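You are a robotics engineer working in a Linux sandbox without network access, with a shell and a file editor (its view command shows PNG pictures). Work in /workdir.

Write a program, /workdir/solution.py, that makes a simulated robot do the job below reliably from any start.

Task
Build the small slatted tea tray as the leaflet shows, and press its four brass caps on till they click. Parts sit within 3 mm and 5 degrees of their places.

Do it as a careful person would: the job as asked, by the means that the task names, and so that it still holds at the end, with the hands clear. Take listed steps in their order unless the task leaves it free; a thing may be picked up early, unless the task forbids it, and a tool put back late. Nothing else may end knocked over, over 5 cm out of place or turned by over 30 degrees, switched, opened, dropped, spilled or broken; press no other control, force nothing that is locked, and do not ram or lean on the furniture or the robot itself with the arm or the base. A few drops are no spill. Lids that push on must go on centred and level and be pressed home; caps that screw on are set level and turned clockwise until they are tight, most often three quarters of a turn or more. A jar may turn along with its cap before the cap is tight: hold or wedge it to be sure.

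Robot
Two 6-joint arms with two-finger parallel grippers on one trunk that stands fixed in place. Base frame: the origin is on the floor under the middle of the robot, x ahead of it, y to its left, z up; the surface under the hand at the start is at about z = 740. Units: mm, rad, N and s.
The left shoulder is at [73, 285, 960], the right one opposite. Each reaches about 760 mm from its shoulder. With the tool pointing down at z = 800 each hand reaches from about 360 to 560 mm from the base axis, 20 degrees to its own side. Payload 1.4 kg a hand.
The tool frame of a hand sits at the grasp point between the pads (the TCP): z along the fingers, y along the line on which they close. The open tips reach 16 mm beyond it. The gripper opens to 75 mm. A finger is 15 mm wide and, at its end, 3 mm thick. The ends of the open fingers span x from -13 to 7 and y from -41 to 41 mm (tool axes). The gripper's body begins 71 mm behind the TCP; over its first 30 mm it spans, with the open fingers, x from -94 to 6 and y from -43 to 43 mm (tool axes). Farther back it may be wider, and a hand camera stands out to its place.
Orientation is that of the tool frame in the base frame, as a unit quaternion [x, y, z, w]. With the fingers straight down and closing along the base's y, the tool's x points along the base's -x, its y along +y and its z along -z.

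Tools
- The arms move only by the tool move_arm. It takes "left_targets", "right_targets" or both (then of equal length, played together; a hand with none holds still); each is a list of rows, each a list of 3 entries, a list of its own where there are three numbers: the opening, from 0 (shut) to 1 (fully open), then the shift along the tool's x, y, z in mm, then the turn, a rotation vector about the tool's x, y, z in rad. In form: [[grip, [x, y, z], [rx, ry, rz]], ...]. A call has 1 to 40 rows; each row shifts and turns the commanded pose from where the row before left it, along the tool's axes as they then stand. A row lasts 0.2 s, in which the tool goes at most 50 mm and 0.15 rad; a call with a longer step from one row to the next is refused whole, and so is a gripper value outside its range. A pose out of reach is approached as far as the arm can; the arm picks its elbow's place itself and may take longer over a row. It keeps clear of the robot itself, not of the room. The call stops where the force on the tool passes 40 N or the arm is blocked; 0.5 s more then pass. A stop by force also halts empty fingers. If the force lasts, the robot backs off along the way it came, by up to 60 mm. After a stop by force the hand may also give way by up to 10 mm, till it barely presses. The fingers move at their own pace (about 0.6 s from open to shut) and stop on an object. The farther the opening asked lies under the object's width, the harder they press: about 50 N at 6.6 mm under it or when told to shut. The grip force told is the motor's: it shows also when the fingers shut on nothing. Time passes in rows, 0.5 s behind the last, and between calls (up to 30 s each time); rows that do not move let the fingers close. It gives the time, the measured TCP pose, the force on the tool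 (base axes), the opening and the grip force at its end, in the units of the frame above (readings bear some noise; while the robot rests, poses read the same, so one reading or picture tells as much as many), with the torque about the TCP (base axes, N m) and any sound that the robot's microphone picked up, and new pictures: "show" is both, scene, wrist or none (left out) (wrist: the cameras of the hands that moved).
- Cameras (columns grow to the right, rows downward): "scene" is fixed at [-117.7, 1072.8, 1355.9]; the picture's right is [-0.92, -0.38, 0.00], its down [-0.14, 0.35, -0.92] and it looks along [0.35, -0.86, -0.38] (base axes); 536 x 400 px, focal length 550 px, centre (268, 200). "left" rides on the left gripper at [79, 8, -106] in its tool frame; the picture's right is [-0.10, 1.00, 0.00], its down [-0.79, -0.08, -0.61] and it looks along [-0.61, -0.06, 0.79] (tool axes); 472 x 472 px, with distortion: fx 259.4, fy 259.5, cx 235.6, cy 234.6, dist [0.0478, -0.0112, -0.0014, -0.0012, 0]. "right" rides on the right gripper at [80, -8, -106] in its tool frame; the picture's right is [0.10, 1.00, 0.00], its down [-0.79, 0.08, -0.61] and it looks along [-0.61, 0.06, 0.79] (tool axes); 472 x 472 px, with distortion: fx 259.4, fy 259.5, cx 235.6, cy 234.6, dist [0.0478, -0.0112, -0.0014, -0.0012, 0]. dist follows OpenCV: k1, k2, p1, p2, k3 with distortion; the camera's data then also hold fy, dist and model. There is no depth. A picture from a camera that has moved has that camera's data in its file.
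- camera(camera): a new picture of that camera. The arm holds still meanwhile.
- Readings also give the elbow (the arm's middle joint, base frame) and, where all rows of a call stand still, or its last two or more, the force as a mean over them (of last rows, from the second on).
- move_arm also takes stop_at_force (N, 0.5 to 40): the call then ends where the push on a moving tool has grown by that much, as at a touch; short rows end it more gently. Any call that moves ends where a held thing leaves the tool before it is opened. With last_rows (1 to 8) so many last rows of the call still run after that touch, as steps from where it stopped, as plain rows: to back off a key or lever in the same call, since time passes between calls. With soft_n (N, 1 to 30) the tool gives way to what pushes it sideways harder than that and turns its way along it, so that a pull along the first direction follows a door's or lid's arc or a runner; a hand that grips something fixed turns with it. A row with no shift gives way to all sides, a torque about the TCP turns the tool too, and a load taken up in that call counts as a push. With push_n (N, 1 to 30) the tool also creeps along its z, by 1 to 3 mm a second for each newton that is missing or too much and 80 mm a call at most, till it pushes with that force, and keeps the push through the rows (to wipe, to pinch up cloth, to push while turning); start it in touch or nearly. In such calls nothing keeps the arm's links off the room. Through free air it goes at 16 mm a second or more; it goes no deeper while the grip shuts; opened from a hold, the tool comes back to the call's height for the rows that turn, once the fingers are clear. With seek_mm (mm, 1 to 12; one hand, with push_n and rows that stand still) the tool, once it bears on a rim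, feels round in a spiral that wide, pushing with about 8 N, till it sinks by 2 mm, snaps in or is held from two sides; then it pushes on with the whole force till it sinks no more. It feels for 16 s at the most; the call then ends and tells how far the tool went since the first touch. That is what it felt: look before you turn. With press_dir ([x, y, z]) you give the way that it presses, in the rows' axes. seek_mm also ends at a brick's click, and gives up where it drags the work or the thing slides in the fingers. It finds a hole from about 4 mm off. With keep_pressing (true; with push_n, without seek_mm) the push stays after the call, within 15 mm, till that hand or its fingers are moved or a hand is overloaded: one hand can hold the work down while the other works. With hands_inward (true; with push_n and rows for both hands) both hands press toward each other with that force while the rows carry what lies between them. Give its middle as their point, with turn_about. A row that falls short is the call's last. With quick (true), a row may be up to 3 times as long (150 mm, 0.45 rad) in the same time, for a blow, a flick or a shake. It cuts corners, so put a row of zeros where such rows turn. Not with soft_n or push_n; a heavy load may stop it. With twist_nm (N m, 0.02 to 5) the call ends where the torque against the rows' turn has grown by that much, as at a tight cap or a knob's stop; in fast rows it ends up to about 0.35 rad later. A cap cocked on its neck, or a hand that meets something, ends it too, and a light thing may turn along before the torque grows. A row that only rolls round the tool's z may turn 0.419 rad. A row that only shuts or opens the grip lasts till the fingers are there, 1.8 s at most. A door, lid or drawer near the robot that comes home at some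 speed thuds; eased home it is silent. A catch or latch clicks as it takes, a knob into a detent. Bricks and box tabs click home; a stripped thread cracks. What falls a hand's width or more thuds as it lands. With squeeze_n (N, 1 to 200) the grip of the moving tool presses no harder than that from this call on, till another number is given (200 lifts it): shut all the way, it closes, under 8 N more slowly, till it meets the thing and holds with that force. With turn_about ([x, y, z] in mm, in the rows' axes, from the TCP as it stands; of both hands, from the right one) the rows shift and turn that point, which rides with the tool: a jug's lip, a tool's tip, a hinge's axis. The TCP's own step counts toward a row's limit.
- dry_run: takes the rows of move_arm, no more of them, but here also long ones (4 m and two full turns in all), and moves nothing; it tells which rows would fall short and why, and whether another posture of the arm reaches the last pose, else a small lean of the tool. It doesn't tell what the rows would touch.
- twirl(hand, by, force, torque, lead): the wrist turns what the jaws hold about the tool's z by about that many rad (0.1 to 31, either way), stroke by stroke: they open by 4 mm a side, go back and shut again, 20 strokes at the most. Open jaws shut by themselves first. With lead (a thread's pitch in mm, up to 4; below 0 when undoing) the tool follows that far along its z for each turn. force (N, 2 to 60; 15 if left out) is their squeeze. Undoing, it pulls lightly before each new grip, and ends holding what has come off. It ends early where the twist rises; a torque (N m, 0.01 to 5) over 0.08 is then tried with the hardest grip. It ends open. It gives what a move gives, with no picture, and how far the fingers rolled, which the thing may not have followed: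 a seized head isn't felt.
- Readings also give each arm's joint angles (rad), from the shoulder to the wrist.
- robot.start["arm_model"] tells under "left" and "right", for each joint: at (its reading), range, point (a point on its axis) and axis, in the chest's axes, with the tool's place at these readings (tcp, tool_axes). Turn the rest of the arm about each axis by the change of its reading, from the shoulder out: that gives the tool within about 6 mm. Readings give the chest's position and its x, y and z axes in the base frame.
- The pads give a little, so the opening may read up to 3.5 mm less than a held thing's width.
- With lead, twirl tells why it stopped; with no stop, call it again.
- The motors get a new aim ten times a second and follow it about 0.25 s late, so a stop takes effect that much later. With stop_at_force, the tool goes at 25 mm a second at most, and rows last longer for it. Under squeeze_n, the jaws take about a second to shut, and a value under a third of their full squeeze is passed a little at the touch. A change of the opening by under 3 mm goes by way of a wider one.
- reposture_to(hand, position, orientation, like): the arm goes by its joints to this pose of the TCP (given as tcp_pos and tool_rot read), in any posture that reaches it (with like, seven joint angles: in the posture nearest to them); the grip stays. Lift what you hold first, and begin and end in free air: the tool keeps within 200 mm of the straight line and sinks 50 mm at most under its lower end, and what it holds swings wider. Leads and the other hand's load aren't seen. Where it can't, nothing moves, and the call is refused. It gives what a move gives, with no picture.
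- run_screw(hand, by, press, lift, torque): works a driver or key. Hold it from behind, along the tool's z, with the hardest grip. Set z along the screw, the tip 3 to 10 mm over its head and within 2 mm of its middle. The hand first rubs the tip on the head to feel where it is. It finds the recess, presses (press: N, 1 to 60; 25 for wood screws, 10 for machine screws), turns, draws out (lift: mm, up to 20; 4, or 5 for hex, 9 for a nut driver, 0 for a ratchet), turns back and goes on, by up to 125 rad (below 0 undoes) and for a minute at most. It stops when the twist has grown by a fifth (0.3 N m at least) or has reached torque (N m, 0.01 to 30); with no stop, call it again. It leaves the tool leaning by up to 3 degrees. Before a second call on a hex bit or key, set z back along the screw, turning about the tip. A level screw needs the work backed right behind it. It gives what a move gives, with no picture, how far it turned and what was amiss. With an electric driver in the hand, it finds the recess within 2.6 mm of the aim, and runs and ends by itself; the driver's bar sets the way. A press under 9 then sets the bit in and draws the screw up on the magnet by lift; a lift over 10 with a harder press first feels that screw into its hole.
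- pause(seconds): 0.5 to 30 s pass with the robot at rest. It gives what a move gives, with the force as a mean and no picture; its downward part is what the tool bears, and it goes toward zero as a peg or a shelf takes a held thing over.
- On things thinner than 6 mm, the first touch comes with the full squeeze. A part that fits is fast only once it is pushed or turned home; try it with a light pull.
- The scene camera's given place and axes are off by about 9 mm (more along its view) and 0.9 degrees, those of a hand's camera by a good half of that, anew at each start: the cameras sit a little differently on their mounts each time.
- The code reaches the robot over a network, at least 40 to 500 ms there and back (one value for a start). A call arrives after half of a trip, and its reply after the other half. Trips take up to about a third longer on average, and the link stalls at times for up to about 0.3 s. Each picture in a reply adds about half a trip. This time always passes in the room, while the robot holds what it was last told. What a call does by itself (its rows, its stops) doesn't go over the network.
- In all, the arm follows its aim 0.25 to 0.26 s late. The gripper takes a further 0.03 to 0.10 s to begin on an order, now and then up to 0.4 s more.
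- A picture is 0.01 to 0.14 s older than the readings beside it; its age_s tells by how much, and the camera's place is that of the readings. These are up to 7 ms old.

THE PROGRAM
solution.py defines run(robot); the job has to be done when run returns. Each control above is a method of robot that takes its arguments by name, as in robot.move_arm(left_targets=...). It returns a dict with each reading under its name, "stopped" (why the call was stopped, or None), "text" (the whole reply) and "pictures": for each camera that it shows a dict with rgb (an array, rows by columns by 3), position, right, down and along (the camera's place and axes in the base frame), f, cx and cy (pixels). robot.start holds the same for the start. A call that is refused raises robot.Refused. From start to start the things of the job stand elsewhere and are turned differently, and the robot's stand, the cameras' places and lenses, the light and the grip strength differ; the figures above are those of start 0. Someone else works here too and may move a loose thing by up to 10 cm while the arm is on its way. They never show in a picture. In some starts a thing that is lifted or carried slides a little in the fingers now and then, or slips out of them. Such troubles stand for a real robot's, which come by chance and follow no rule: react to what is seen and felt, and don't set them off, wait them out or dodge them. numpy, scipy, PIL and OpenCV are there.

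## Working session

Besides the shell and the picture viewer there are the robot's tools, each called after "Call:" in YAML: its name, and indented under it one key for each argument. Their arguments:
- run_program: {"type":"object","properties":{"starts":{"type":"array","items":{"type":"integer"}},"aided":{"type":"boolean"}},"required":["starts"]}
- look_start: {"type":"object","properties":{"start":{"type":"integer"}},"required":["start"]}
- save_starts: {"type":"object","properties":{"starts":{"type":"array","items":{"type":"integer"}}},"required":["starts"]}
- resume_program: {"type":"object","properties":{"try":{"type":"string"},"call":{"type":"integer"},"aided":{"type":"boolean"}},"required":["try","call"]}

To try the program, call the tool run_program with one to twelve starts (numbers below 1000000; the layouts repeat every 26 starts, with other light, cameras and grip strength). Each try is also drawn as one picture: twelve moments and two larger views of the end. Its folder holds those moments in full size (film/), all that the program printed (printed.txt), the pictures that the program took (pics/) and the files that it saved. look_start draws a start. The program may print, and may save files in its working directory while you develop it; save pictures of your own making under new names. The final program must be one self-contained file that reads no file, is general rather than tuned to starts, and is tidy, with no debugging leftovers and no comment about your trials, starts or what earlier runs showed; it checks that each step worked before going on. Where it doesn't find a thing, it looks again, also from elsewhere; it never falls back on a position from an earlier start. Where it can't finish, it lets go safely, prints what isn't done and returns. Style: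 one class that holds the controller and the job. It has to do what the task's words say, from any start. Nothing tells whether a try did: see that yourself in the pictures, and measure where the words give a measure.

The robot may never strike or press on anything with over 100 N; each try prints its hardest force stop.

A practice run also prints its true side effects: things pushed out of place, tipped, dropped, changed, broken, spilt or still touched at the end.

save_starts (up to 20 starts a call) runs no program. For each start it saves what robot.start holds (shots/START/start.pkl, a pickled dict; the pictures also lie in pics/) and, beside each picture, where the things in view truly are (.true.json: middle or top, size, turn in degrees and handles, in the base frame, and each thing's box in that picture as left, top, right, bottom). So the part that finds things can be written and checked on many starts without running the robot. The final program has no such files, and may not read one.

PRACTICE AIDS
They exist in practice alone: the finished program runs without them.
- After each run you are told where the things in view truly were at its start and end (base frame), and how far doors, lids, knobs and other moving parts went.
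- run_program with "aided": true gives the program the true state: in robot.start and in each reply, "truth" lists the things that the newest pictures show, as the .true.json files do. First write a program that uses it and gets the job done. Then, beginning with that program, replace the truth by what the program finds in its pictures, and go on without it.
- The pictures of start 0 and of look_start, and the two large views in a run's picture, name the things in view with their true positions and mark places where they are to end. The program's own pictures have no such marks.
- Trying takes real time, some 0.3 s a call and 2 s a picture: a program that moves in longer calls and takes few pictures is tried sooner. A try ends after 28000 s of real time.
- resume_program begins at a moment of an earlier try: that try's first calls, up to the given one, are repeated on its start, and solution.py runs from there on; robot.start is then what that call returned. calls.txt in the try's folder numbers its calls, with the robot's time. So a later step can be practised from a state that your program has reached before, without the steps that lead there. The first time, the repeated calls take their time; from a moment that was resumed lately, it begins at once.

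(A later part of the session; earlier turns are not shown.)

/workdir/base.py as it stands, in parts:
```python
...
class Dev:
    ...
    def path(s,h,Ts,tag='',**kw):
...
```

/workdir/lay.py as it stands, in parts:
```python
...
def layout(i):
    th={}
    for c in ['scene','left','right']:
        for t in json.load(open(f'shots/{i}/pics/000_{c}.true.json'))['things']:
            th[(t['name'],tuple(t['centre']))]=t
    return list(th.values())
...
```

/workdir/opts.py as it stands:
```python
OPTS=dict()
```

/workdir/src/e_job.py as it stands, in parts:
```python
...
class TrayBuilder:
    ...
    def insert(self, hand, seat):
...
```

View /workdir/v/a.png

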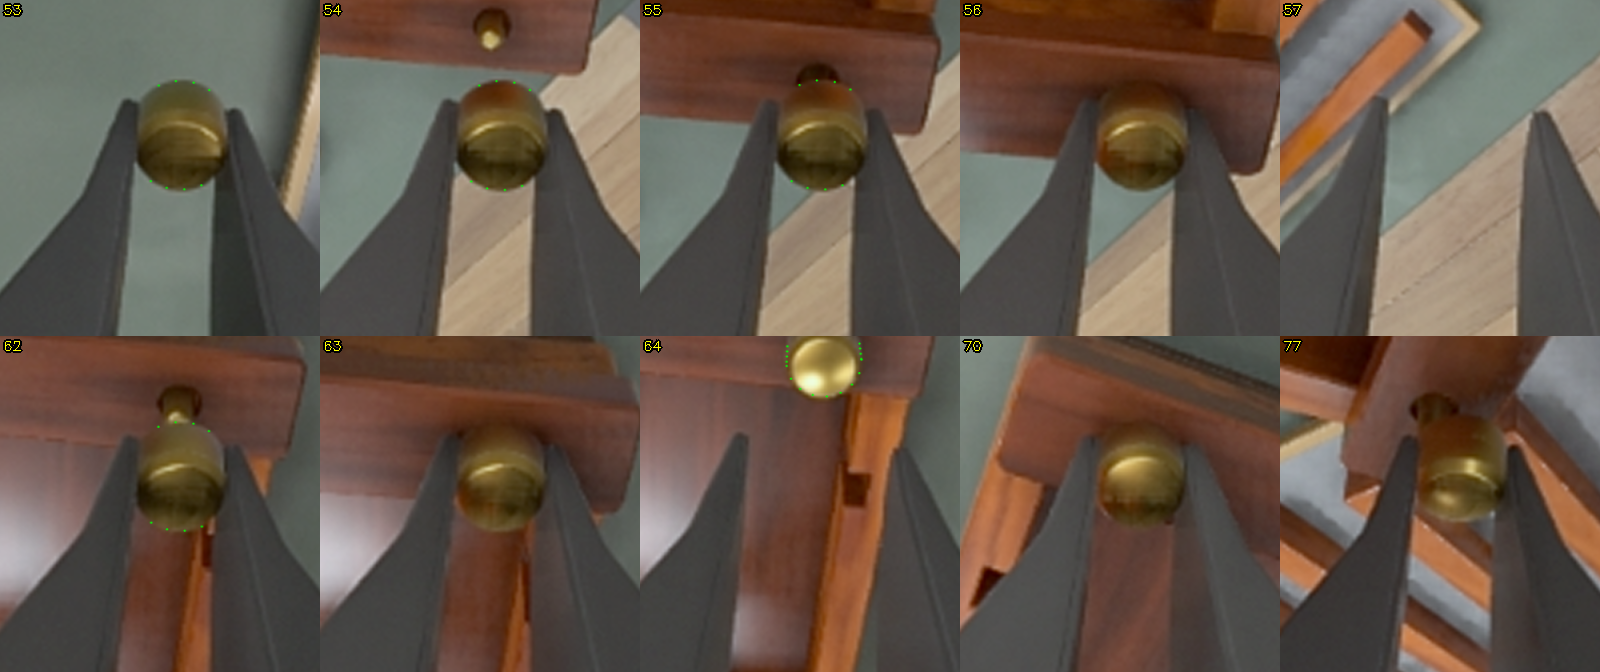

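```bash
cd /workdir
cat lay.py | head -20; python3 - <<'EOF'
import sys;sys.path.insert(0,'/workdir')
from lay import layout
for s in range(26):
    L=layout(s);print(s,[(t['name'][:9],t['centre'][:2],t['size'][:2] if s<2 else '') for t in L if not any(k in t['name'] for k in('tray slat','bearer','rail','cap','drip','frame'))],end='; ')
EOF
```

```text
import json,numpy as np
def layout(i):
    th={}
    for c in ['scene','left','right']:
        for t in json.load(open(f'shots/{i}/pics/000_{c}.true.json'))['things']:
            th[(t['name'],tuple(t['centre']))]=t
    return list(th.values())
if __name__=='__main__':
  for i in range(26):
    L=layout(i);f=[t for t in L if 'frame' in t['name']][0]
    def rr(t):
        c=np.array(t['centre'][:2]);o=[]
        for y in(300,-300):
            d=c-[60,y];o.append((round(np.hypot(*d)),round((t['yaw']-np.degrees(np.arctan2(d[1],d[0]))+90)%180-90)))
        return o
    s=''
    for t in L:
        r=min(rr(t))
        if t is not f and (r[0]>520 or r[0]<200): s+=f" {t['name'].split()[-1]}{[int(v) for v in t['centre']]}{r}"+(f"t{t['tilt']}" if t['tilt'] else '')
    print(i,len(L),[int(v) for v in f['centre'][:2]],int(f['yaw']),rr(f),s)
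0 []; 1 []; 2 []; 3 []; 4 []; 5 [('slat boar', [365.0, 220.0], '')]; 6 [('pan board', [410.0, -310.0], '')]; 7 []; 8 []; 9 []; 10 []; 11 []; 12 []; 13 []; 14 []; 15 []; 16 []; 17 []; 18 []; 19 []; 20 []; 21 []; 22 []; 23 []; 24 []; 25 []; 
```

```bash
cd /workdir && ls && cat mk.sh && wc -l src/*.py && cat src/a_geom.py src/b_shapes.py
```

```text
base.py
cal009.pkl
dev.py
devbase.py
ds.py
ev.pkl
exp2.py
exp3.py
exp4.py
exp5.py
fit0.py
kin.py
lay.py
m1.pkl
m1.py
m2.py
m3.py
m4.py
m5.py
mk.sh
mont.py
o1.py
o2.py
o3.py
o4.py
o5.py
o6.py
off.py
opts.py
pics
plot.py
plotlay.py
runs
sg.pkl
shots
solution.py
src
start0
t1.py
t10.py
t11.py
t12.py
t13.py
t14.py
t15.py
t16.py
t17.py
t18.py
t19.py
t2.py
t20.py
t21.py
t3.py
t4.py
t5.py
t6.py
t7.py
t8.py
t9.py
v
vd.py
vis0.py
#!/bin/bash
# mk.sh [opts.py] : dev build ; mk.sh final : final build
cd /workdir
if [ "$1" = final ]; then cat src/[a-e]_*.py > solution.py; else cat src/[a-e]_*.py dev.py ${1:-opts.py} > solution.py; fi
python3 -c "import ast;ast.parse(open('solution.py').read())" && wc -l solution.py
  147 src/a_geom.py
  156 src/b_shapes.py
  447 src/c_vision.py
  140 src/d_grips.py
  503 src/e_job.py
 1393 total
"""Builds the slatted tea tray: pan, bearers, slats, end rails and caps go into or onto the frame."""
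from types import SimpleNamespace as Record

import cv2
import numpy as np

# ---------------------------------------------------------------- rigid motions (mm, rad)

X, Y, Z = np.eye(3)
DOWN = np.diag([-1.0, 1.0, -1.0])


def rotation(vector):
    return cv2.Rodrigues(np.asarray(vector, float))[0]


def quaternion_matrix(quaternion):
    x, y, z, w = np.asarray(quaternion) / np.linalg.norm(quaternion)
    cross = np.array([[0, -z, y], [z, 0, -x], [-y, x, 0]])
    return np.eye(3) + 2 * w * cross + 2 * cross @ cross


def rotation_vector(matrix):
    sine = np.array([matrix[2, 1] - matrix[1, 2], matrix[0, 2] - matrix[2, 0], matrix[1, 0] - matrix[0, 1]]) / 2
    size, cosine = np.linalg.norm(sine), (np.trace(matrix) - 1) / 2
    if size < 1e-4:
        return sine if cosine > 0 else cv2.Rodrigues(np.ascontiguousarray(matrix))[0].ravel()
    return sine * np.arctan2(size, cosine) / size


def pose(position=(0, 0, 0), matrix=None):
    result = np.eye(4)
    result[:3, 3] = position
    if matrix is not None:
        result[:3, :3] = matrix
    return result


def flat_pose(x, y, z, yaw=0.0):
    return pose((x, y, z), rotation(Z * yaw))


def inverse(motion):
    return pose(-motion[:3, :3].T @ motion[:3, 3], motion[:3, :3].T)


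def from_step(step):
    return pose(step[:3], rotation(step[3:]))


def to_step(motion):
    return np.r_[motion[:3, 3], rotation_vector(motion[:3, :3])]


def apply(motion, points):
    return np.asarray(points) @ motion[:3, :3].T + motion[:3, 3]


def raised(motion, height):
    return pose(Z * height) @ motion


def heading(motion):
    return np.arctan2(motion[1, 0], motion[0, 0])


def unit(vectors):
    return vectors / np.maximum(np.linalg.norm(vectors, axis=-1, keepdims=True), 1e-9)


def tool_attitude(yaw, lean=0.0, side=0.0):
    """Fingers down with the camera behind them as seen along yaw; then leant forward and sideways."""
    return rotation(Z * yaw) @ DOWN @ rotation(X * side) @ rotation(-Y * lean)


# ---------------------------------------------------------------- the arm

# Joints, counted alike on both arms: turret, shoulder, elbow, pitch, swing, roll.
SHOULDER_OUT, UPPER_ARM, WRIST_LINK = 20.0, 264.0, 73.9
FOREARM, FOREARM_BEND = np.hypot(245.0, 60.0), np.arctan2(245.0, 60.0) - np.pi / 2
WRIST_TO_TCP = np.array([44.0, 0.0, 166.3])
JOINT_LOW = np.array([-1.9, -1.5, 0.36, -1.53, -1.53, -2.06])
JOINT_HIGH = np.array([1.9, 2.06, 3.05, 1.53, 1.53, 2.06])


def arm_points(root, joints):
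    """Elbow, pitch joint and wrist, and the tool's attitude."""
    turret, shoulder, elbow, pitch, swing, roll = joints
    out = np.array([np.cos(turret), np.sin(turret), 0.0])
    fore, hand = shoulder + elbow + FOREARM_BEND, shoulder + elbow + pitch
    first = root + out * (SHOULDER_OUT + UPPER_ARM * np.sin(shoulder)) + Z * UPPER_ARM * np.cos(shoulder)
    second = first + FOREARM * (out * np.sin(fore) + Z * np.cos(fore))
    third = second + WRIST_LINK * (out * np.sin(hand) + Z * np.cos(hand))
    attitude = (rotation(Z * turret) @ rotation(Y * (hand - np.pi)) @ rotation(X * swing)
                @ rotation(Z * roll) @ DOWN)
    return first, second, third, attitude


def forward(root, joints):
    *_, wrist, attitude = arm_points(root, joints)
    return pose(wrist + attitude @ WRIST_TO_TCP, attitude)


def solve(root, tools):
    """Joint angles for one tool pose or a stack of them; an elbow under 0.24 marks a pose out of reach."""
    attitude = tools[..., :3, :3]
    wrist = tools[..., :3, 3] - attitude @ WRIST_TO_TCP - root
    turret = np.arctan2(wrist[..., 1], wrist[..., 0])
    c, s = np.cos(turret)[..., None], np.sin(turret)[..., None]
    turned = attitude @ DOWN
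    first, third = c * turned[..., 0, :] + s * turned[..., 1, :], turned[..., 2, :]
    second = c * turned[..., 1, :] - s * turned[..., 0, :]
    hand = np.arctan2(first[..., 2], third[..., 2]) + np.pi
    swing = -np.arcsin(np.clip(second[..., 2], -1, 1))
    roll = np.arctan2(second[..., 0], second[..., 1])
    out = np.hypot(wrist[..., 0], wrist[..., 1]) - SHOULDER_OUT - WRIST_LINK * np.sin(hand)
    up = wrist[..., 2] - WRIST_LINK * np.cos(hand)
    cosine = (out ** 2 + up ** 2 - UPPER_ARM ** 2 - FOREARM ** 2) / (2 * UPPER_ARM * FOREARM)
    bend = np.arccos(np.clip(cosine, -1, 1)) - np.maximum(cosine - 1, 0)
    shoulder = np.arctan2(out, up) - np.arctan2(FOREARM * np.sin(bend), UPPER_ARM + FOREARM * np.cos(bend))
    elbow = bend - FOREARM_BEND
    return np.stack([turret, shoulder, elbow, hand - shoulder - elbow, swing, roll], -1)


def joint_room(joints):
    """How far the joint nearest to a limit still is from it."""
    return np.minimum(joints - JOINT_LOW, JOINT_HIGH - joints).min(-1)


def reachable(joints):
    """The nearest joint angles within the limits; an arm that would have to be longer points the same way."""
    short = max(JOINT_LOW[2] + 0.04 - joints[2], 0)
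    return np.clip(joints + short * np.array([0, -0.49, 1, -0.51, 0, 0]), JOINT_LOW + 0.04, JOINT_HIGH - 0.04)


def paced(corners, stride=40.0):
    """Rows of joint angles along a path through corners: eased in and out, no faster than the arm follows calmly."""
    corners = np.array(corners)
    tools = [forward(np.zeros(3), joints) for joints in corners]
    steps = np.array([to_step(inverse(a) @ b) for a, b in zip(tools, tools[1:])])
    effort = np.max([np.abs(np.diff(corners, axis=0))[:, :4].max(1) / 0.1, np.linalg.norm(steps[:, :3], axis=1) / stride,
                     np.linalg.norm(steps[:, 3:], axis=1) / 0.125], 0)
    marks = np.r_[0, np.cumsum(effort + 1e-6)]
    count = int(marks[-1] + 2.5)
    speeds = np.minimum(np.minimum(np.arange(count) + 1, count - np.arange(count)) / 2.5, 1)
    reached = np.cumsum(speeds) / speeds.sum() * marks[-1]
    return list(np.stack([np.interp(reached, marks, angles) for angles in corners.T], 1))


# ---------------------------------------------------------------- shapes

# A shape is a table of short pieces of edge and some boxes that hide what lies behind them. A piece holds
# its bevel's axis (0:3), its direction (3:6), its outward direction (6:9), half the angle through which the
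# surface turns there (9), the bevel's radius (10) and its length (11).
ROUND = np.pi / 2


def edge(start, end, outward, spread=np.pi / 4, bevel=0.6, spacing=5.0):
    start, end, outward = np.asarray(start, float), np.asarray(end, float), unit(np.asarray(outward, float))
    length = np.linalg.norm(end - start)
    count = max(1, int(length / spacing))
    points = start + np.outer((np.arange(count) + 0.5) / count, end - start)
    if spread < ROUND:
        points -= outward * bevel / np.cos(spread)
    rest = np.r_[(end - start) / length, outward, spread, bevel, length / count]
    return np.c_[points, np.tile(rest, (count, 1))]


def face(corners, normal, **style):
    """The edges round a flat face; its corners run counter-clockwise about the normal, those of a hole clockwise."""
    corners = np.asarray(corners, float)
    return np.vstack([edge(a, b, normal + unit(np.cross(b - a, normal)), **style)
                      for a, b in zip(corners, np.roll(corners, -1, 0))])


def prism(corners, depth, **style):
    """The edges of the solid that lies behind a face by the vector depth."""
    corners, normal = np.asarray(corners, float), -unit(np.asarray(depth, float))
    pieces = [face(corners, normal, **style), face(corners[::-1] + depth, -normal, **style)]
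    sides = unit(np.cross(np.roll(corners, -1, 0) - corners, normal))
    for corner, before, after in zip(corners, np.roll(sides, 1, 0), sides):
        turn = np.arctan2(np.cross(before, after) @ normal, before @ after)
        if turn > 0.1:
            pieces.append(edge(corner, corner + depth, before + after, turn / 2, **style))
    return np.vstack(pieces)


def rectangle(half_x, half_y, z):
    return np.array([[half_x, half_y, z], [-half_x, half_y, z], [-half_x, -half_y, z], [half_x, -half_y, z]])


def circle(x, y, z, radius, count=12):
    angles = np.arange(count) * 2 * np.pi / count
    return [x, y, z] + radius / np.cos(np.pi / count) * np.c_[np.cos(angles), np.sin(angles), 0 * angles]


def rounded_rectangle(half_x, half_y, z, radius):
    angles = np.linspace(0, np.pi / 2, 4) + np.arange(4)[:, None] * np.pi / 2
    arcs = radius * np.stack([np.cos(angles), np.sin(angles), 0 * angles], -1)
    return (rectangle(half_x - radius, half_y - radius, z)[:, None] + arcs).reshape(-1, 3)


def shank(x, y, low, high, radius):
    return np.vstack([edge((x, y, low), (x, y, high), way, ROUND, radius, 2.5) for way in (X + 0.1 * Y, -X - 0.1 * Y)])


def lathe(profile, count=16):
    """The rings of a solid turned about z; its profile (radius, height) runs counter-clockwise round the material."""
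    profile = np.asarray(profile, float)
    normals = unit(np.diff(profile, axis=0)[:, ::-1] * (1, -1))
    pieces = []
    for (radius, z), before, after in zip(profile[1:], normals, normals[1:]):
        corners, (out, up) = circle(0, 0, z, radius, count), unit(before + after)
        pieces += [edge(a, b, unit((a + b) * (1, 1, 0)) * out + Z * up, np.arccos(before @ after) / 2, 0.1)
                   for a, b in zip(corners, np.roll(corners, -1, 0))]
    return np.vstack(pieces)


def box(x, y, z):
    return np.sort(np.array([x, y, z], float), 1).T


def make_shape(colour, pieces, boxes, round_about=None):
    """Telling marks those of the six ways to move that change what is seen."""
    return Record(colour=colour, pieces=np.vstack(pieces), boxes=np.array(boxes).reshape(-1, 2, 3),
                  telling=np.r_[1, 1, 1, 1 - (0 * Z if round_about is None else round_about)])


SIGNS = [(1, 1), (-1, 1), (-1, -1), (1, -1)]
RIM_HEIGHT, PIN_HEIGHT, PIN_X, PIN_Y, POCKET_X, SLAT_PITCH = 46.0, 66.0, 107.0, 52.0, 60.0, 21.0


def frame_shape():
    side = [(100, 64), (65.5, 64), (65.5, 70), (54.5, 70), (54.5, 64), (-54.5, 64), (-54.5, 70), (-65.5, 70),
            (-65.5, 64), (-100, 64)]
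    opening = np.c_[np.r_[side, -np.array(side)], np.full(20, RIM_HEIGHT)]
    pieces = [face(outline, normal, bevel=0.35, spacing=7.0) for outline, normal in (
        (rectangle(114, 76, RIM_HEIGHT), Z), (rectangle(114, 76, 24)[::-1], -Z), (rectangle(112, 73.8, 5.5)[::-1], -Z))]
    pieces.append(face(opening[::-1], Z, bevel=0.35))
    boxes = [box((-111.5, 111.5), (-73.5, 73.5), (6.5, 24))]
    for sign in (1, -1):
        boxes += [box((100 * sign, 114 * sign), (-76, 76), (24, RIM_HEIGHT)),
                  box((-114, 114), (70 * sign, 76 * sign), (24, RIM_HEIGHT))]
        boxes += [box(span, (64 * sign, 70 * sign), (24, RIM_HEIGHT)) for span in ((-100, -66), (-54, 54), (66, 100))]
    for a, b in SIGNS:
        pieces += [edge((114 * a, 76 * b, 24), (114 * a, 76 * b, RIM_HEIGHT), (a, b, 0), bevel=2.5, spacing=7.0),
                   shank(PIN_X * a, PIN_Y * b, RIM_HEIGHT + 2, PIN_HEIGHT - 1.2, 2.9),
                   face(circle(PIN_X * a, PIN_Y * b, PIN_HEIGHT, 2.9, 6), Z, bevel=1.3)]
        boxes.append(box((PIN_X * a - 2.3, PIN_X * a + 2.3), (PIN_Y * b - 2.3, PIN_Y * b + 2.3), (24, PIN_HEIGHT - 1)))
    return make_shape('red', pieces, boxes)


def finger_shape(width):
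    front = [(5.94, 2.68, 13.57), (6.17, 7.46, -14.1), (6.1, 23.0, -51.4)]
    back = [(5.01, 0.19, 14.3), (-8.42, -0.19, 11.41), (-60.0, 2.65, -47.8)]
    pieces = []
    for sign in (1, -1):
        outer, inner = [(np.array(line) + Y * width / 2) * (1, sign, 1) for line in (front, back)]
        pieces += [edge(a, b, Y * sign, ROUND, 0.0, 3.0) for a, b in zip(outer, outer[1:])]
        pieces.append(edge(inner[0], outer[0], Z + X, ROUND, 0.0, 1.2))
        if width > 30:
            pieces += [edge(a, b, -Y * sign, ROUND, 0.0, 4.0) for a, b in zip(inner, inner[1:])]
    return make_shape('black', pieces, [])


def pan_shape():
    rim = rounded_rectangle(98.5, 62.5, 14.5, 8)
    return make_shape('black', [face(rim, Z, spacing=8.0), face(rim[::-1] - 14.5 * Z, -Z, spacing=8.0),
                                prism(rectangle(24.8, 5.8, 23), -Z * 18, spacing=3.0)],
                      [box((-25, 25), (-6, 6), (0, 23)), box((-96, 96), (-60, 60), (0.5, 6))])


def bearer_shape():
    profile, boxes = [(-69.5, 0), (69.5, 0)], [box((-69.5, 69.5), (-5, 5), (0, 9))]
    notches = (2.5 - np.arange(6)) * SLAT_PITCH
    for high, low in zip(np.r_[69.5, notches - 7.5], np.r_[notches + 7.5, -69.5]):
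        profile += [(high, 9), (high, 16.5), (high - 1.5, 18), (low + 1.5, 18), (low, 16.5), (low, 9)]
        boxes.append(box((low + 0.3, high - 0.3), (-5, 5), (0, 17.3)))
    corners = np.insert(np.array(profile[:2] + profile[3:-1]), 1, -5, axis=1)
    return make_shape('tan', [prism(corners, Y * 10, bevel=0.2, spacing=2.0)], boxes)


def rail_shape():
    holes = [face(circle(x, 0, 12, 3.45, 10)[::-1], Z, bevel=0.2) for x in (PIN_Y, -PIN_Y)]
    return make_shape('red', [prism(rectangle(76, 12, 12), -Z * 12, bevel=0.75, spacing=4.0)] + holes,
                      [box((-76, 76), (-12, 12), (0, 12))])


def slat_shape():
    return make_shape('red', [prism(rectangle(99, 7, 14), -Z * 14, bevel=0.8, spacing=4.0)],
                      [box((-99, 99), (-7, 7), (0, 14))])


def cap_shape():
    profile = [(3.75, 5), (3.75, 0), (8, 0), (8, 10.2), (6.2, 12.6), (3.5, 13.55), (0, 14)]
    return make_shape('brass', [lathe(profile), shank(0, 0, 0, 10.2, 8.0)], [box((-5.5, 5.5), (-5.5, 5.5), (0.5, 12.5))], Z)


SHAPES = {'frame': frame_shape(), 'pan': pan_shape(), 'bearer': bearer_shape(), 'slat': slat_shape(),
          'rail': rail_shape(), 'cap': cap_shape()}
SIZES = {'frame': (228, 152, 46), 'pan': (197, 125, 23), 'bearer': (139, 10, 18), 'slat': (198, 14, 14),
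         'rail': (152, 24, 12), 'cap': (16, 16, 14)}
BOARD = (330, 230, 8)
```

```bash
cd /workdir && cat src/c_vision.py
```

```text
# ---------------------------------------------------------------- pictures

def project(lens, points):
    depth = np.maximum(points[..., 2], 1.0)
    x, y = points[..., 0] / depth, points[..., 1] / depth
    k1, k2, p1, p2, k3 = lens.dist
    square = np.minimum(x * x + y * y, 2.5)
    gain = 1 + square * (k1 + square * (k2 + square * k3))
    return np.stack([lens.fx * (x * gain + 2 * p1 * x * y + p2 * (square + 2 * x * x)) + lens.cx,
                     lens.fy * (y * gain + p1 * (square + 2 * y * y) + 2 * p2 * x * y) + lens.cy], -1)


def rays(lens, pixels):
    matrix = np.array([[lens.fx, 0, lens.cx], [0, lens.fy, lens.cy], [0, 0, 1]])
    flat = cv2.undistortPoints(np.asarray(pixels, np.float64).reshape(-1, 1, 2), matrix, lens.dist).reshape(-1, 2)
    return np.c_[flat, np.ones(len(flat))]


def sample(image, pixels):
    """The image's values at an array of pixel positions with two leading axes."""
    pixels = pixels.astype(np.float32)
    return cv2.remap(image, pixels[..., 0], pixels[..., 1], cv2.INTER_LINEAR, borderMode=cv2.BORDER_REPLICATE)


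def ramp(values, low, high):
    return np.clip((values - low) / (high - low), 0, 1)


def blurred(image, sigma):
    return cv2.GaussianBlur(image, (0, 0), sigma)


def balanced(rgb):
    """The picture without its colour cast; the gripper's grey body, always in view, is the reference."""
    rows, columns = rgb.shape[:2]
    grey = rgb[int(rows * 0.81):int(rows * 0.91), int(columns * 0.38):int(columns * 0.62)].reshape(-1, 3).mean(0) + 2
    return (rgb * np.clip(grey[1] / grey, 0.8, 1.25)).astype(np.float32)


def colour_maps(image):
    """For each colour of the work, how far each pixel is of it (0 to 1); brightness counts against the table's."""
    red, green, blue = np.log(blurred(image, 0.6) + 6).transpose(2, 0, 1)
    warm, yellow = red - green, green - blue
    table = ramp(warm, -0.03, -0.08) * ramp(yellow, 0.0, 0.05)
    bare = green[table > 0.9]
    lit = green - (np.percentile(bare, 60) if len(bare) > 3000 else np.median(green[-60:-30, 190:280]) + 0.8)
    reddish = ramp(warm - 0.2 * yellow, 0.08, 0.26) * ramp(warm, 0.15, 0.32)
    neutral = ramp(np.hypot(warm, yellow), 0.14, 0.07)
    return {'red': reddish, 'green': table,
            'tan': ramp(yellow, 0.14, 0.26) * ramp(warm, -0.02, 0.06) * ramp(warm - 0.2 * yellow, 0.26, 0.16),
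            'brass': ramp(yellow, 0.35, 0.6) * ramp(warm, -0.02, 0.05) * ramp(warm - 0.2 * yellow, 0.2, 0.1),
            'pale': neutral * ramp(lit, -0.5, -0.3),
            'black': neutral * ramp(lit, -0.1, -0.3)}


def edge_maps(image):
    """Edge strength (0 to 1) across each of eight directions."""
    smooth = np.sqrt(blurred(image, 0.8) + 8)
    across, down = cv2.Sobel(smooth, cv2.CV_32F, 1, 0), cv2.Sobel(smooth, cv2.CV_32F, 0, 1)
    xx, yy, xy = [cv2.transform(product, np.ones((1, 3))) for product in (across * across, down * down, across * down)]
    angles = np.arange(8) * np.pi / 8
    strengths = [cv2.sqrt(np.abs(xx * float(c * c) + yy * float(s * s) + xy * float(2 * c * s)))
                 for c, s in zip(np.cos(angles), np.sin(angles))]
    strengths = [np.maximum(strength - strengths[index - 4], 0) for index, strength in enumerate(strengths)]
    return [strength / (strength + 3) for strength in strengths]


def gripper_mask(lens, size, mount, width, margin):
    """True where the hand does not hide the room."""
    mask = np.ones(size, np.uint8)
    tip = [(6, 0, 14.3), (6, 2.7, 13.6), (-8.4, 0, 11.6)]
    knee = [(6.2, 0, -14), (6.2, 7.5, -14), (-30.5, 1, -14), (-30.5, 6, -14)]
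    base = [(6.1, 1, -62), (6.1, 27.5, -62), (-72, 3, -62), (-72, 20, -62)]
    solids = [(np.array(a + b) + Y * width / 2) * (1, sign, 1) for a, b in ((tip, knee), (knee, base)) for sign in (1, -1)]
    for solid in solids:
        pixels = project(lens, apply(inverse(mount), solid))
        cv2.fillConvexPoly(mask, cv2.convexHull(np.round(pixels).astype(np.int32)), 0)
    mask[int(project(lens, apply(inverse(mount), (6, 0, -56)))[1]):] = 0
    return cv2.erode(mask, np.ones((2 * margin + 1,) * 2, np.uint8), borderValue=0) > 0


def picture_layers(view, key):
    """Colour or edge maps of a view, blurred to a scale; they are made when first needed."""
    if key not in view.layers:
        name, scale = key
        if scale:
            sharp = picture_layers(view, (name, 0))
            view.layers[key] = np.array([blurred(layer, scale) for layer in sharp]) if name == 'edges' else blurred(sharp, scale)
        elif name == 'edges':
            view.layers[key] = edge_maps(view.image)
        else:
            view.layers.update({(colour, 0): layer for colour, layer in colour_maps(view.image).items()})
    return view.layers[key]


def hidden(points, eye, boxes):
    """Which points have one of the boxes between them and the eye."""
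    if not len(boxes):
        return np.zeros(len(points), bool)
    towards = eye - points
    towards = np.where(np.abs(towards) < 1e-6, 1e-6, towards)
    cuts = (boxes[None] - points[:, None, None]) / towards[:, None, None]
    enter, leave = cuts.min(2).max(2), cuts.max(2).min(2)
    return ((enter < leave) & (leave > 0) & (enter < 1)).any(1)


def visible_edges(view, shape, place, blockers=()):
    """The pieces of a shape that a view shows when the shape lies at place (camera axes).

    Blockers are other things, as pairs of their place in the shape's axes and their boxes.
    """
    pieces, eye = shape.pieces, inverse(place)[:3, 3]
    along, outward, spread = pieces[:, 3:6], pieces[:, 6:9], pieces[:, 9]
    sideways = unit(np.cross(along, eye - pieces[:, :3]))
    sideways *= np.where(np.sum(sideways * outward, 1) < 0, -1, 1)[:, None]
    outline = np.sum(sideways * outward, 1) >= np.cos(spread) - 1e-9
    crease = ~outline & (np.sum((eye - pieces[:, :3]) * outward, 1) > 0) & (spread > 0.6)
    bulge = np.where(outline[:, None], sideways, outward)
    points = pieces[:, :3] + bulge * pieces[:, 10:11]
    probes = points + bulge * 0.8
    inside = apply(place, points)
    pixels = project(view.lens, inside)
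    rows, columns = view.free.shape
    keep = (outline | crease) & (inside[:, 2] > 25) & (np.abs(inside[:, :2]).max(1) < 1.3 * inside[:, 2])
    keep &= view.free[np.clip(pixels[:, 1], 0, rows - 1).astype(int), np.clip(pixels[:, 0], 0, columns - 1).astype(int)]
    keep[keep] = ~hidden(probes[keep], eye, shape.boxes)
    for where, boxes in blockers:
        back = inverse(where)
        keep[keep] = ~hidden(apply(back, probes[keep]), apply(back, eye), boxes)
    points, pixels, inside = points[keep], pixels[keep], inside[keep]
    shifts = np.stack([project(view.lens, inside + 0.1 * axis) - pixels for axis in place[:3, :3].T], -1) * 10
    tangent = np.einsum('nij,nj->ni', shifts, along[keep])
    normal = unit(tangent[:, ::-1] * (1, -1))
    normal *= np.where(np.einsum('ni,nij,nj->n', normal, shifts, sideways[keep]) < 0, -1, 1)[:, None]
    weight = np.minimum(np.linalg.norm(tangent, axis=1) * pieces[keep, 11] / 4, 1) * np.where(outline[keep], 1, 0.3)
    return Record(pixels=pixels, normal=normal, outline=outline[keep], weight=weight, points=points,
                  motion=np.concatenate([shifts, np.cross(points[:, None], shifts)], -1))


def match_scores(view, shape, edges, steps, scale):
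    """How well the edges, moved by each of the steps, lie on the picture's edges and colour borders."""
    rows, columns = view.free.shape
    moved = steps.astype(np.float32) @ edges.motion.transpose(2, 1, 0).reshape(6, -1).astype(np.float32)
    x, y = np.split(moved + edges.pixels.T.ravel().astype(np.float32), 2, 1)
    direction = np.round(np.arctan2(edges.normal[:, 1], edges.normal[:, 0]) * 8 / np.pi).astype(int) % 8
    stack = picture_layers(view, ('edges', scale)).reshape(-1, columns)
    found = cv2.remap(stack, x, np.clip(y, 0, rows - 1) + (direction * rows).astype(np.float32), cv2.INTER_NEAREST)
    scores = found @ edges.weight.astype(np.float32)
    colour = picture_layers(view, (shape.colour, scale))
    dx, dy = (edges.normal.T * (1 + scale)).astype(np.float32)
    inner, outer = [cv2.remap(colour, x + sign * dx, y + sign * dy, cv2.INTER_NEAREST, borderMode=cv2.BORDER_REPLICATE)
                    for sign in (-1, 1)]
    return (scores + (inner - 0.7 * outer) @ (edges.weight * edges.outline).astype(np.float32)) / edges.weight.sum()


def search(view, shape, place, doubt, blockers, seed):
    """The best match among many poses drawn from the doubt (a covariance of steps in the shape's axes)."""
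    random = np.random.default_rng(seed)
    root = np.linalg.cholesky(doubt)
    edges = visible_edges(view, shape, place, blockers)
    if len(edges.weight) < 6:
        return place
    across = np.einsum('ni,nij->nj', edges.normal, edges.motion) @ root
    _, sizes, axes = np.linalg.svd(across * np.sqrt(edges.weight / edges.weight.sum())[:, None], full_matrices=False)
    basis = axes @ root.T
    crowd = np.zeros((1, 6))
    scales = [scale for scale in (6.0, 3.0, 1.6) if scale < sizes[0] * 0.8] + [0.8]
    for number, scale in enumerate(scales + [0.8]):
        fine = 0.5 if number == len(scales) else 1.0
        spread = np.full(6, 1.3) if number == 0 else np.minimum(fine * 0.6 * scale / np.maximum(sizes, 1e-6), 0.5)
        count = 4000 if number == 0 else 1500
        crowd = np.r_[crowd, crowd[random.integers(len(crowd), size=count)] + random.normal(size=(count, 6)) * spread]
        scores = match_scores(view, shape, edges, crowd @ basis, scale) - 0.003 * np.sum(crowd ** 2, 1)
        crowd = crowd[np.argsort(-scores)[:30]]
    return place @ from_step(crowd[0] @ basis)


def edge_offsets(view, edges, reach):
    """For each piece, how far out the nearest clear edge of the picture lies (px), and how clear it is."""
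    spots = np.arange(-reach - 1.5, reach + 1.51, 0.5)
    tangent = edges.normal[:, ::-1] * (1, -1)
    line = edges.pixels[:, None] + spots[None, :, None] * edges.normal[:, None]
    profile = sum(sample(view.image, line + shift * tangent[:, None]) for shift in (-1.2, 0, 1.2)) / 3
    profile = (profile[:, 2:] + 2 * profile[:, 1:-1] + profile[:, :-2]) / 4
    slope = np.linalg.norm(profile[:, 2:] - profile[:, :-2], axis=2)
    spots, middle = spots[3:-3], slope[:, 1:-1]
    peaks = (middle >= slope[:, 2:]) & (middle > slope[:, :-2])
    merit = np.where(peaks, middle * np.exp(-0.5 * (spots / (0.6 * reach)) ** 2), 0)
    best, index = merit.argmax(1), np.arange(len(merit))
    before, at, after = slope[index, best], slope[index, best + 1], slope[index, best + 2]
    offsets = spots[best] + 0.25 * np.clip((before - after) / np.minimum(before - 2 * at + after, -1e-6), -1, 1)
    return offsets, np.where(merit.max(1) > 0, ramp(at, 2.5, 10), 0)


def refine(view, shape, place, guess, doubt, blockers):
    """Draws the shape's edges onto those of the picture; gives its place, the doubt left and the support."""
    prior = np.linalg.inv(doubt)
    knowledge = np.zeros((6, 6))
    for reach in (3.0, 2.5, 2.0, 1.5, 1.5):
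        edges = visible_edges(view, shape, place, blockers)
        if len(edges.weight) < 6:
            return Record(place=guess, doubt=doubt, knowledge=0 * knowledge, support=0.0, seen=0.0, colour=0.0)
        offsets, clear = edge_offsets(view, edges, reach)
        across = np.einsum('ni,nij->nj', edges.normal, edges.motion)
        strayed, step = to_step(inverse(guess) @ place), np.zeros(6)
        for tolerance in (reach, reach / 2, reach / 3):
            left = offsets - across @ step
            weight = edges.weight * clear / (1 + (left / tolerance) ** 2) ** 2 / 0.5 ** 2
            knowledge = across.T @ (across * weight[:, None])
            step = np.linalg.solve(knowledge + prior, across.T @ (weight * offsets) - prior @ strayed)
        place = place @ from_step(step)
    outline = edges.weight * edges.outline
    colour = sample(picture_layers(view, (shape.colour, 0)), (edges.pixels - 1.8 * edges.normal)[None])[0]
    return Record(place=place, doubt=np.linalg.inv(knowledge + prior), knowledge=knowledge, seen=outline.sum(),
                  support=outline @ (clear * (np.abs(left) < 0.8)) / max(outline.sum(), 1),
                  colour=outline @ colour / max(outline.sum(), 1))


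def fit(view, shape, guess, doubt, blockers=(), enough=0.85):
    """Finds a shape near a guess, both in the camera's axes; a poor match is searched for again."""
    best, start = None, guess
    doubt = doubt * np.outer(shape.telling, shape.telling) + 1e-9 * np.eye(6)
    for attempt in range(4):
        place = search(view, shape, start, doubt * (1, 0.3, 2, 0.3)[attempt], blockers, attempt)
        found = refine(view, shape, place, guess, doubt, blockers)
        if best is None or found.support > best.support:
            best = found
        if best.support > enough:
            break
        start = guess if attempt == 1 else found.place
    view.layers = {}
    return best


def doubt_of(shift, turn):
    """A covariance of steps from spreads in mm and in degrees."""
    return np.diag(np.r_[np.broadcast_to(shift, 3), np.radians(np.broadcast_to(turn, 3))] ** 2)


def carry(motion):
    """The matrix that turns a small step in the inner axes of a motion into one in its outer axes."""
    matrix, (x, y, z) = motion[:3, :3], motion[:3, 3]
    return np.block([[matrix, np.array([[0, -z, y], [z, 0, -x], [-y, x, 0]]) @ matrix], [np.zeros((3, 3)), matrix]])


def carried(doubt, motion):
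    matrix = carry(motion)
    return matrix @ doubt @ matrix.T


# ---------------------------------------------------------------- maps of the table

CELL = 2.0
COLOURS = ('red', 'green', 'tan', 'brass', 'pale', 'black')


def table_map(views, height, low, high):
    """The colour maps of several views, laid onto a level plane and averaged; near, steep views count most."""
    x, y = np.meshgrid(np.arange(low[0], high[0], CELL), np.arange(low[1], high[1], CELL))
    points = np.stack([x, y, np.full_like(x, height)], -1).astype(np.float32)
    sums = {colour: np.zeros(x.shape, np.float32) for colour in COLOURS}
    total = np.zeros(x.shape, np.float32)
    for view in views:
        inside = apply(inverse(view.camera).astype(np.float32), points)
        pixels = project(view.lens, inside)
        weight = sample(view.free.astype(np.float32), pixels) * (np.abs(inside[..., :2]).max(-1) < 1.3 * inside[..., 2])
        distance = np.linalg.norm(inside, axis=-1)
        weight *= ((view.camera[2, 3] - height) / distance) ** 4 * (300 / distance) ** 2
        total += weight
        layers = colour_maps(view.image)
        for colour in COLOURS:
            sums[colour] += weight * sample(layers[colour], pixels)
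    return Record(low=np.array(low, float), seen=total > 1e-3,
                  layers={colour: layer / np.maximum(total, 1e-3) for colour, layer in sums.items()})


def footprint(length, width, yaw, reach):
    """A turned rectangle as a kernel that reaches so many mm from its middle."""
    x, y = np.meshgrid(*[np.arange(-int(reach / CELL), int(reach / CELL) + 1) * CELL] * 2)
    along, across = x * np.cos(yaw) + y * np.sin(yaw), y * np.cos(yaw) - x * np.sin(yaw)
    return (ramp(length / 2 - np.abs(along), -CELL / 2, CELL / 2)
            * ramp(width / 2 - np.abs(across), -CELL / 2, CELL / 2)).astype(np.float32)


def patch_kernel(length, width, border, yaw):
    """Rewards a layer inside a rectangle and punishes it round about."""
    reach = np.hypot(length, width) / 2 + border
    inner = footprint(length, width, yaw, reach)
    sides = footprint(length, width + 2 * border, yaw, reach) - footprint(length, width + border, yaw, reach)
    ends = footprint(length + 2 * border, width, yaw, reach) - footprint(length + border, width, yaw, reach)
    return inner / inner.sum() - 0.7 * sides / sides.sum() - 0.3 * ends / ends.sum()


def covered(ground, place, length, width):
    """The cells of a map under a rectangle."""
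    mask = np.zeros(ground.seen.shape, np.uint8)
    corners = (apply(place, rectangle(length / 2, width / 2, 0))[:, :2] - ground.low) / CELL
    cv2.fillConvexPoly(mask, np.round(corners).astype(np.int32), 1)
    return mask > 0


def find_patches(ground, layer, length, width, border, count):
    """The places (x, y, yaw) where a layer best shows a rectangle of this size, the best first."""
    turns = 1 if length == width else 36 if 50 < width < 200 else 60
    best, best_yaw = np.full(layer.shape, -1, np.float32), np.zeros(layer.shape)
    for yaw in np.arange(turns) * np.pi / turns:
        score = cv2.filter2D(layer.astype(np.float32), -1, patch_kernel(length, width, border, yaw), borderType=cv2.BORDER_CONSTANT)
        best_yaw[score > best] = yaw
        best = np.maximum(best, score)
    patches = []
    while len(patches) < count and best.max() > 0.2:
        index = np.unravel_index(best.argmax(), best.shape)
        x, y = ground.low + CELL * np.array(index[::-1])
        patches.append((x, y, best_yaw[index]))
        best[covered(ground, flat_pose(x, y, 0, best_yaw[index]), 1.7 * length + 6, 1.7 * width + 4)] = -1
    return patches


def disc(diameter):
    return cv2.getStructuringElement(cv2.MORPH_ELLIPSE, (int(diameter / CELL) | 1,) * 2)


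def table_top(ground):
    green = cv2.morphologyEx((ground.layers['green'] > 0.6).astype(np.uint8), cv2.MORPH_OPEN, disc(14))
    return cv2.fillConvexPoly(np.zeros_like(green), cv2.convexHull(cv2.findNonZero(green)), 1) > 0


def lay_of_land(ground, known):
    """Adds to a map where the boards are, and how high the things that are no parts may rise.

    Such things, like the leaflet, are taken to lean back from the robot.
    """
    ground.boards = np.zeros_like(ground.table)
    boardlike = (0.6 - 0.6 * ground.layers['green'] + 0.4 * ground.layers['pale']) * ground.table
    for x, y, yaw in find_patches(ground, boardlike, *BOARD[:2], 20, 2):
        ground.boards |= covered(ground, flat_pose(x, y, 0, yaw), *BOARD[:2])
    other = ground.table & ground.seen & (ground.layers['green'] < 0.5) & (cv2.dilate(ground.boards.astype(np.uint8), disc(20)) == 0)
    for thing in known:
        length, width, height = SIZES[thing.kind]
        other &= ~covered(ground, thing.place, length + height, width + height)
    ground.other = cv2.morphologyEx(other.astype(np.uint8), cv2.MORPH_OPEN, disc(70)) > 0
    ground.rise = np.minimum(np.cumsum(cv2.dilate(ground.other.astype(np.uint8), disc(24)), 1) * CELL * 2.2, 290)


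def best_views(views, kind, place):
    """The views that show a part, those first that show all of it from near and steeply."""
    length, _, height = SIZES[kind]
    line = apply(place, np.linspace((-length / 2, 0, height / 2), (length / 2, 0, height / 2), 9))

    def merit(view):
        inside = apply(inverse(view.camera), line)
        shown = sample(view.free.astype(np.float32), project(view.lens, inside)[None])[0] > 0.5
        shown &= (inside[:, 2] > 40) & (np.abs(inside[:, :2]).max(1) < 1.3 * inside[:, 2])
        return shown.mean() ** 2 * (1 + shown[::8].sum()) * (view.camera[2, 3] - place[2, 3]) / (inside[4] @ inside[4])

    return sorted([view for view in views if merit(view) > 0], key=merit, reverse=True)


def overlap(first, second):
    """Whether much of one part's middle line lies within the other, so that they cannot both be there."""
    def share(one, other):
        line = np.outer(np.linspace(-0.5, 0.5, 11) * SIZES[one.kind][0], X)
        inside = np.abs(apply(inverse(other.place) @ one.place, line)[:, :2]) < np.array(SIZES[other.kind][:2]) / 2 + 3
        return inside.all(1).mean()

    return max(share(first, second), share(second, first)) > 0.3


def cells(ground, layer, points):
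    """A layer's values under some points."""
    index = np.round((points[..., :2] - ground.low) / CELL).astype(int)
    return layer[np.clip(index[..., 1], 0, layer.shape[0] - 1), np.clip(index[..., 0], 0, layer.shape[1] - 1)]


# ---------------------------------------------------------------- calibration

# The errors of one hand: six joint offsets, a step from the camera's given place to its true one, and a shift
# and a tilt of the arm's root. Offsets in the wrist are taken to turn the tool at rest without shifting it.
HAND_SPREAD = np.r_[0.008, 0.008, 0.008, 0.05, 0.03, 0.05, 4, 4, 6, np.radians([0.6] * 3), 2.5, 2.5, 2, 0.007, 0.005]
WRIST_SHIFT = np.array([[-240.0, 0, 0], [0, 166.0, -44.0], [44.0, 0, 0]])
UNKNOWNS = len(HAND_SPREAD)
MODEL_DOUBT = doubt_of(0.8, 0.2)


def true_root(hand, errors):
    return pose(hand.root + errors[12:15] - WRIST_SHIFT @ errors[3:6], rotation((*errors[15:17], 0)))


def tool_pose(hand, joints, errors=None):
    errors = hand.errors if errors is None else errors
    return true_root(hand, errors) @ forward(np.zeros(3), joints + errors[:6])


def joints_for(hand, tools):
    return solve(np.zeros(3), inverse(true_root(hand, hand.errors)) @ tools) - hand.errors[:6]


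def mount_pose(hand, errors=None):
    return hand.given_mount @ from_step((hand.errors if errors is None else errors)[6:12])


def camera_pose(hand, joints, errors=None):
    return tool_pose(hand, joints, errors) @ mount_pose(hand, errors)


def slopes(function, values):
    """A function's value and its derivatives."""
    value = function(values)
    return value, np.stack([(function(values + 1e-5 * step) - value) / 1e-5 for step in np.eye(len(values))], 1)


def weigh(knowledge, doubt):
    """What is left of a fit's knowledge when a further doubt is added."""
    return knowledge @ np.linalg.inv(np.eye(6) + doubt @ knowledge)


def expected_place(sighting, unknowns):
    """Where the camera should see the tool or the frame, given its hand's errors and the frame's x, y, z, yaw."""
    if sighting.stay is None:
        return inverse(mount_pose(sighting.hand, unknowns))
    return inverse(camera_pose(sighting.hand, sighting.joints, unknowns)) @ flat_pose(*unknowns[UNKNOWNS:])


def unknowns_of(sighting):
    """Which of all unknowns (each hand's errors, the table's height, x, y, yaw of each stay) a sighting tells of."""
    own = np.arange(UNKNOWNS) + UNKNOWNS * sighting.hand.number
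    if sighting.stay is None:
        return own
    first = 2 * UNKNOWNS + 1 + 3 * sighting.stay
    return np.r_[own, first, first + 1, 2 * UNKNOWNS, first + 2]


def adjust(sightings, values, middle, spread):
    """Fits all unknowns to sightings of the fingers and of the frame; gives them and their covariance."""
    for round_ in range(3):
        normal, pull = np.diag(spread ** -2.0), (middle - values) / spread ** 2
        for sighting in sightings:
            index, back = unknowns_of(sighting), inverse(sighting.place)
            off, matrix = slopes(lambda unknowns: to_step(back @ expected_place(sighting, unknowns)), values[index])
            sighting.misfit = off @ sighting.knowledge @ off
            weighted = matrix.T @ sighting.knowledge / (1 + (sighting.misfit / 30 if round_ else 0))
            normal[np.ix_(index, index)] += weighted @ matrix
            pull[index] -= weighted @ off
        values = values + np.linalg.solve(normal, pull)
    return values, np.linalg.inv(normal)
```

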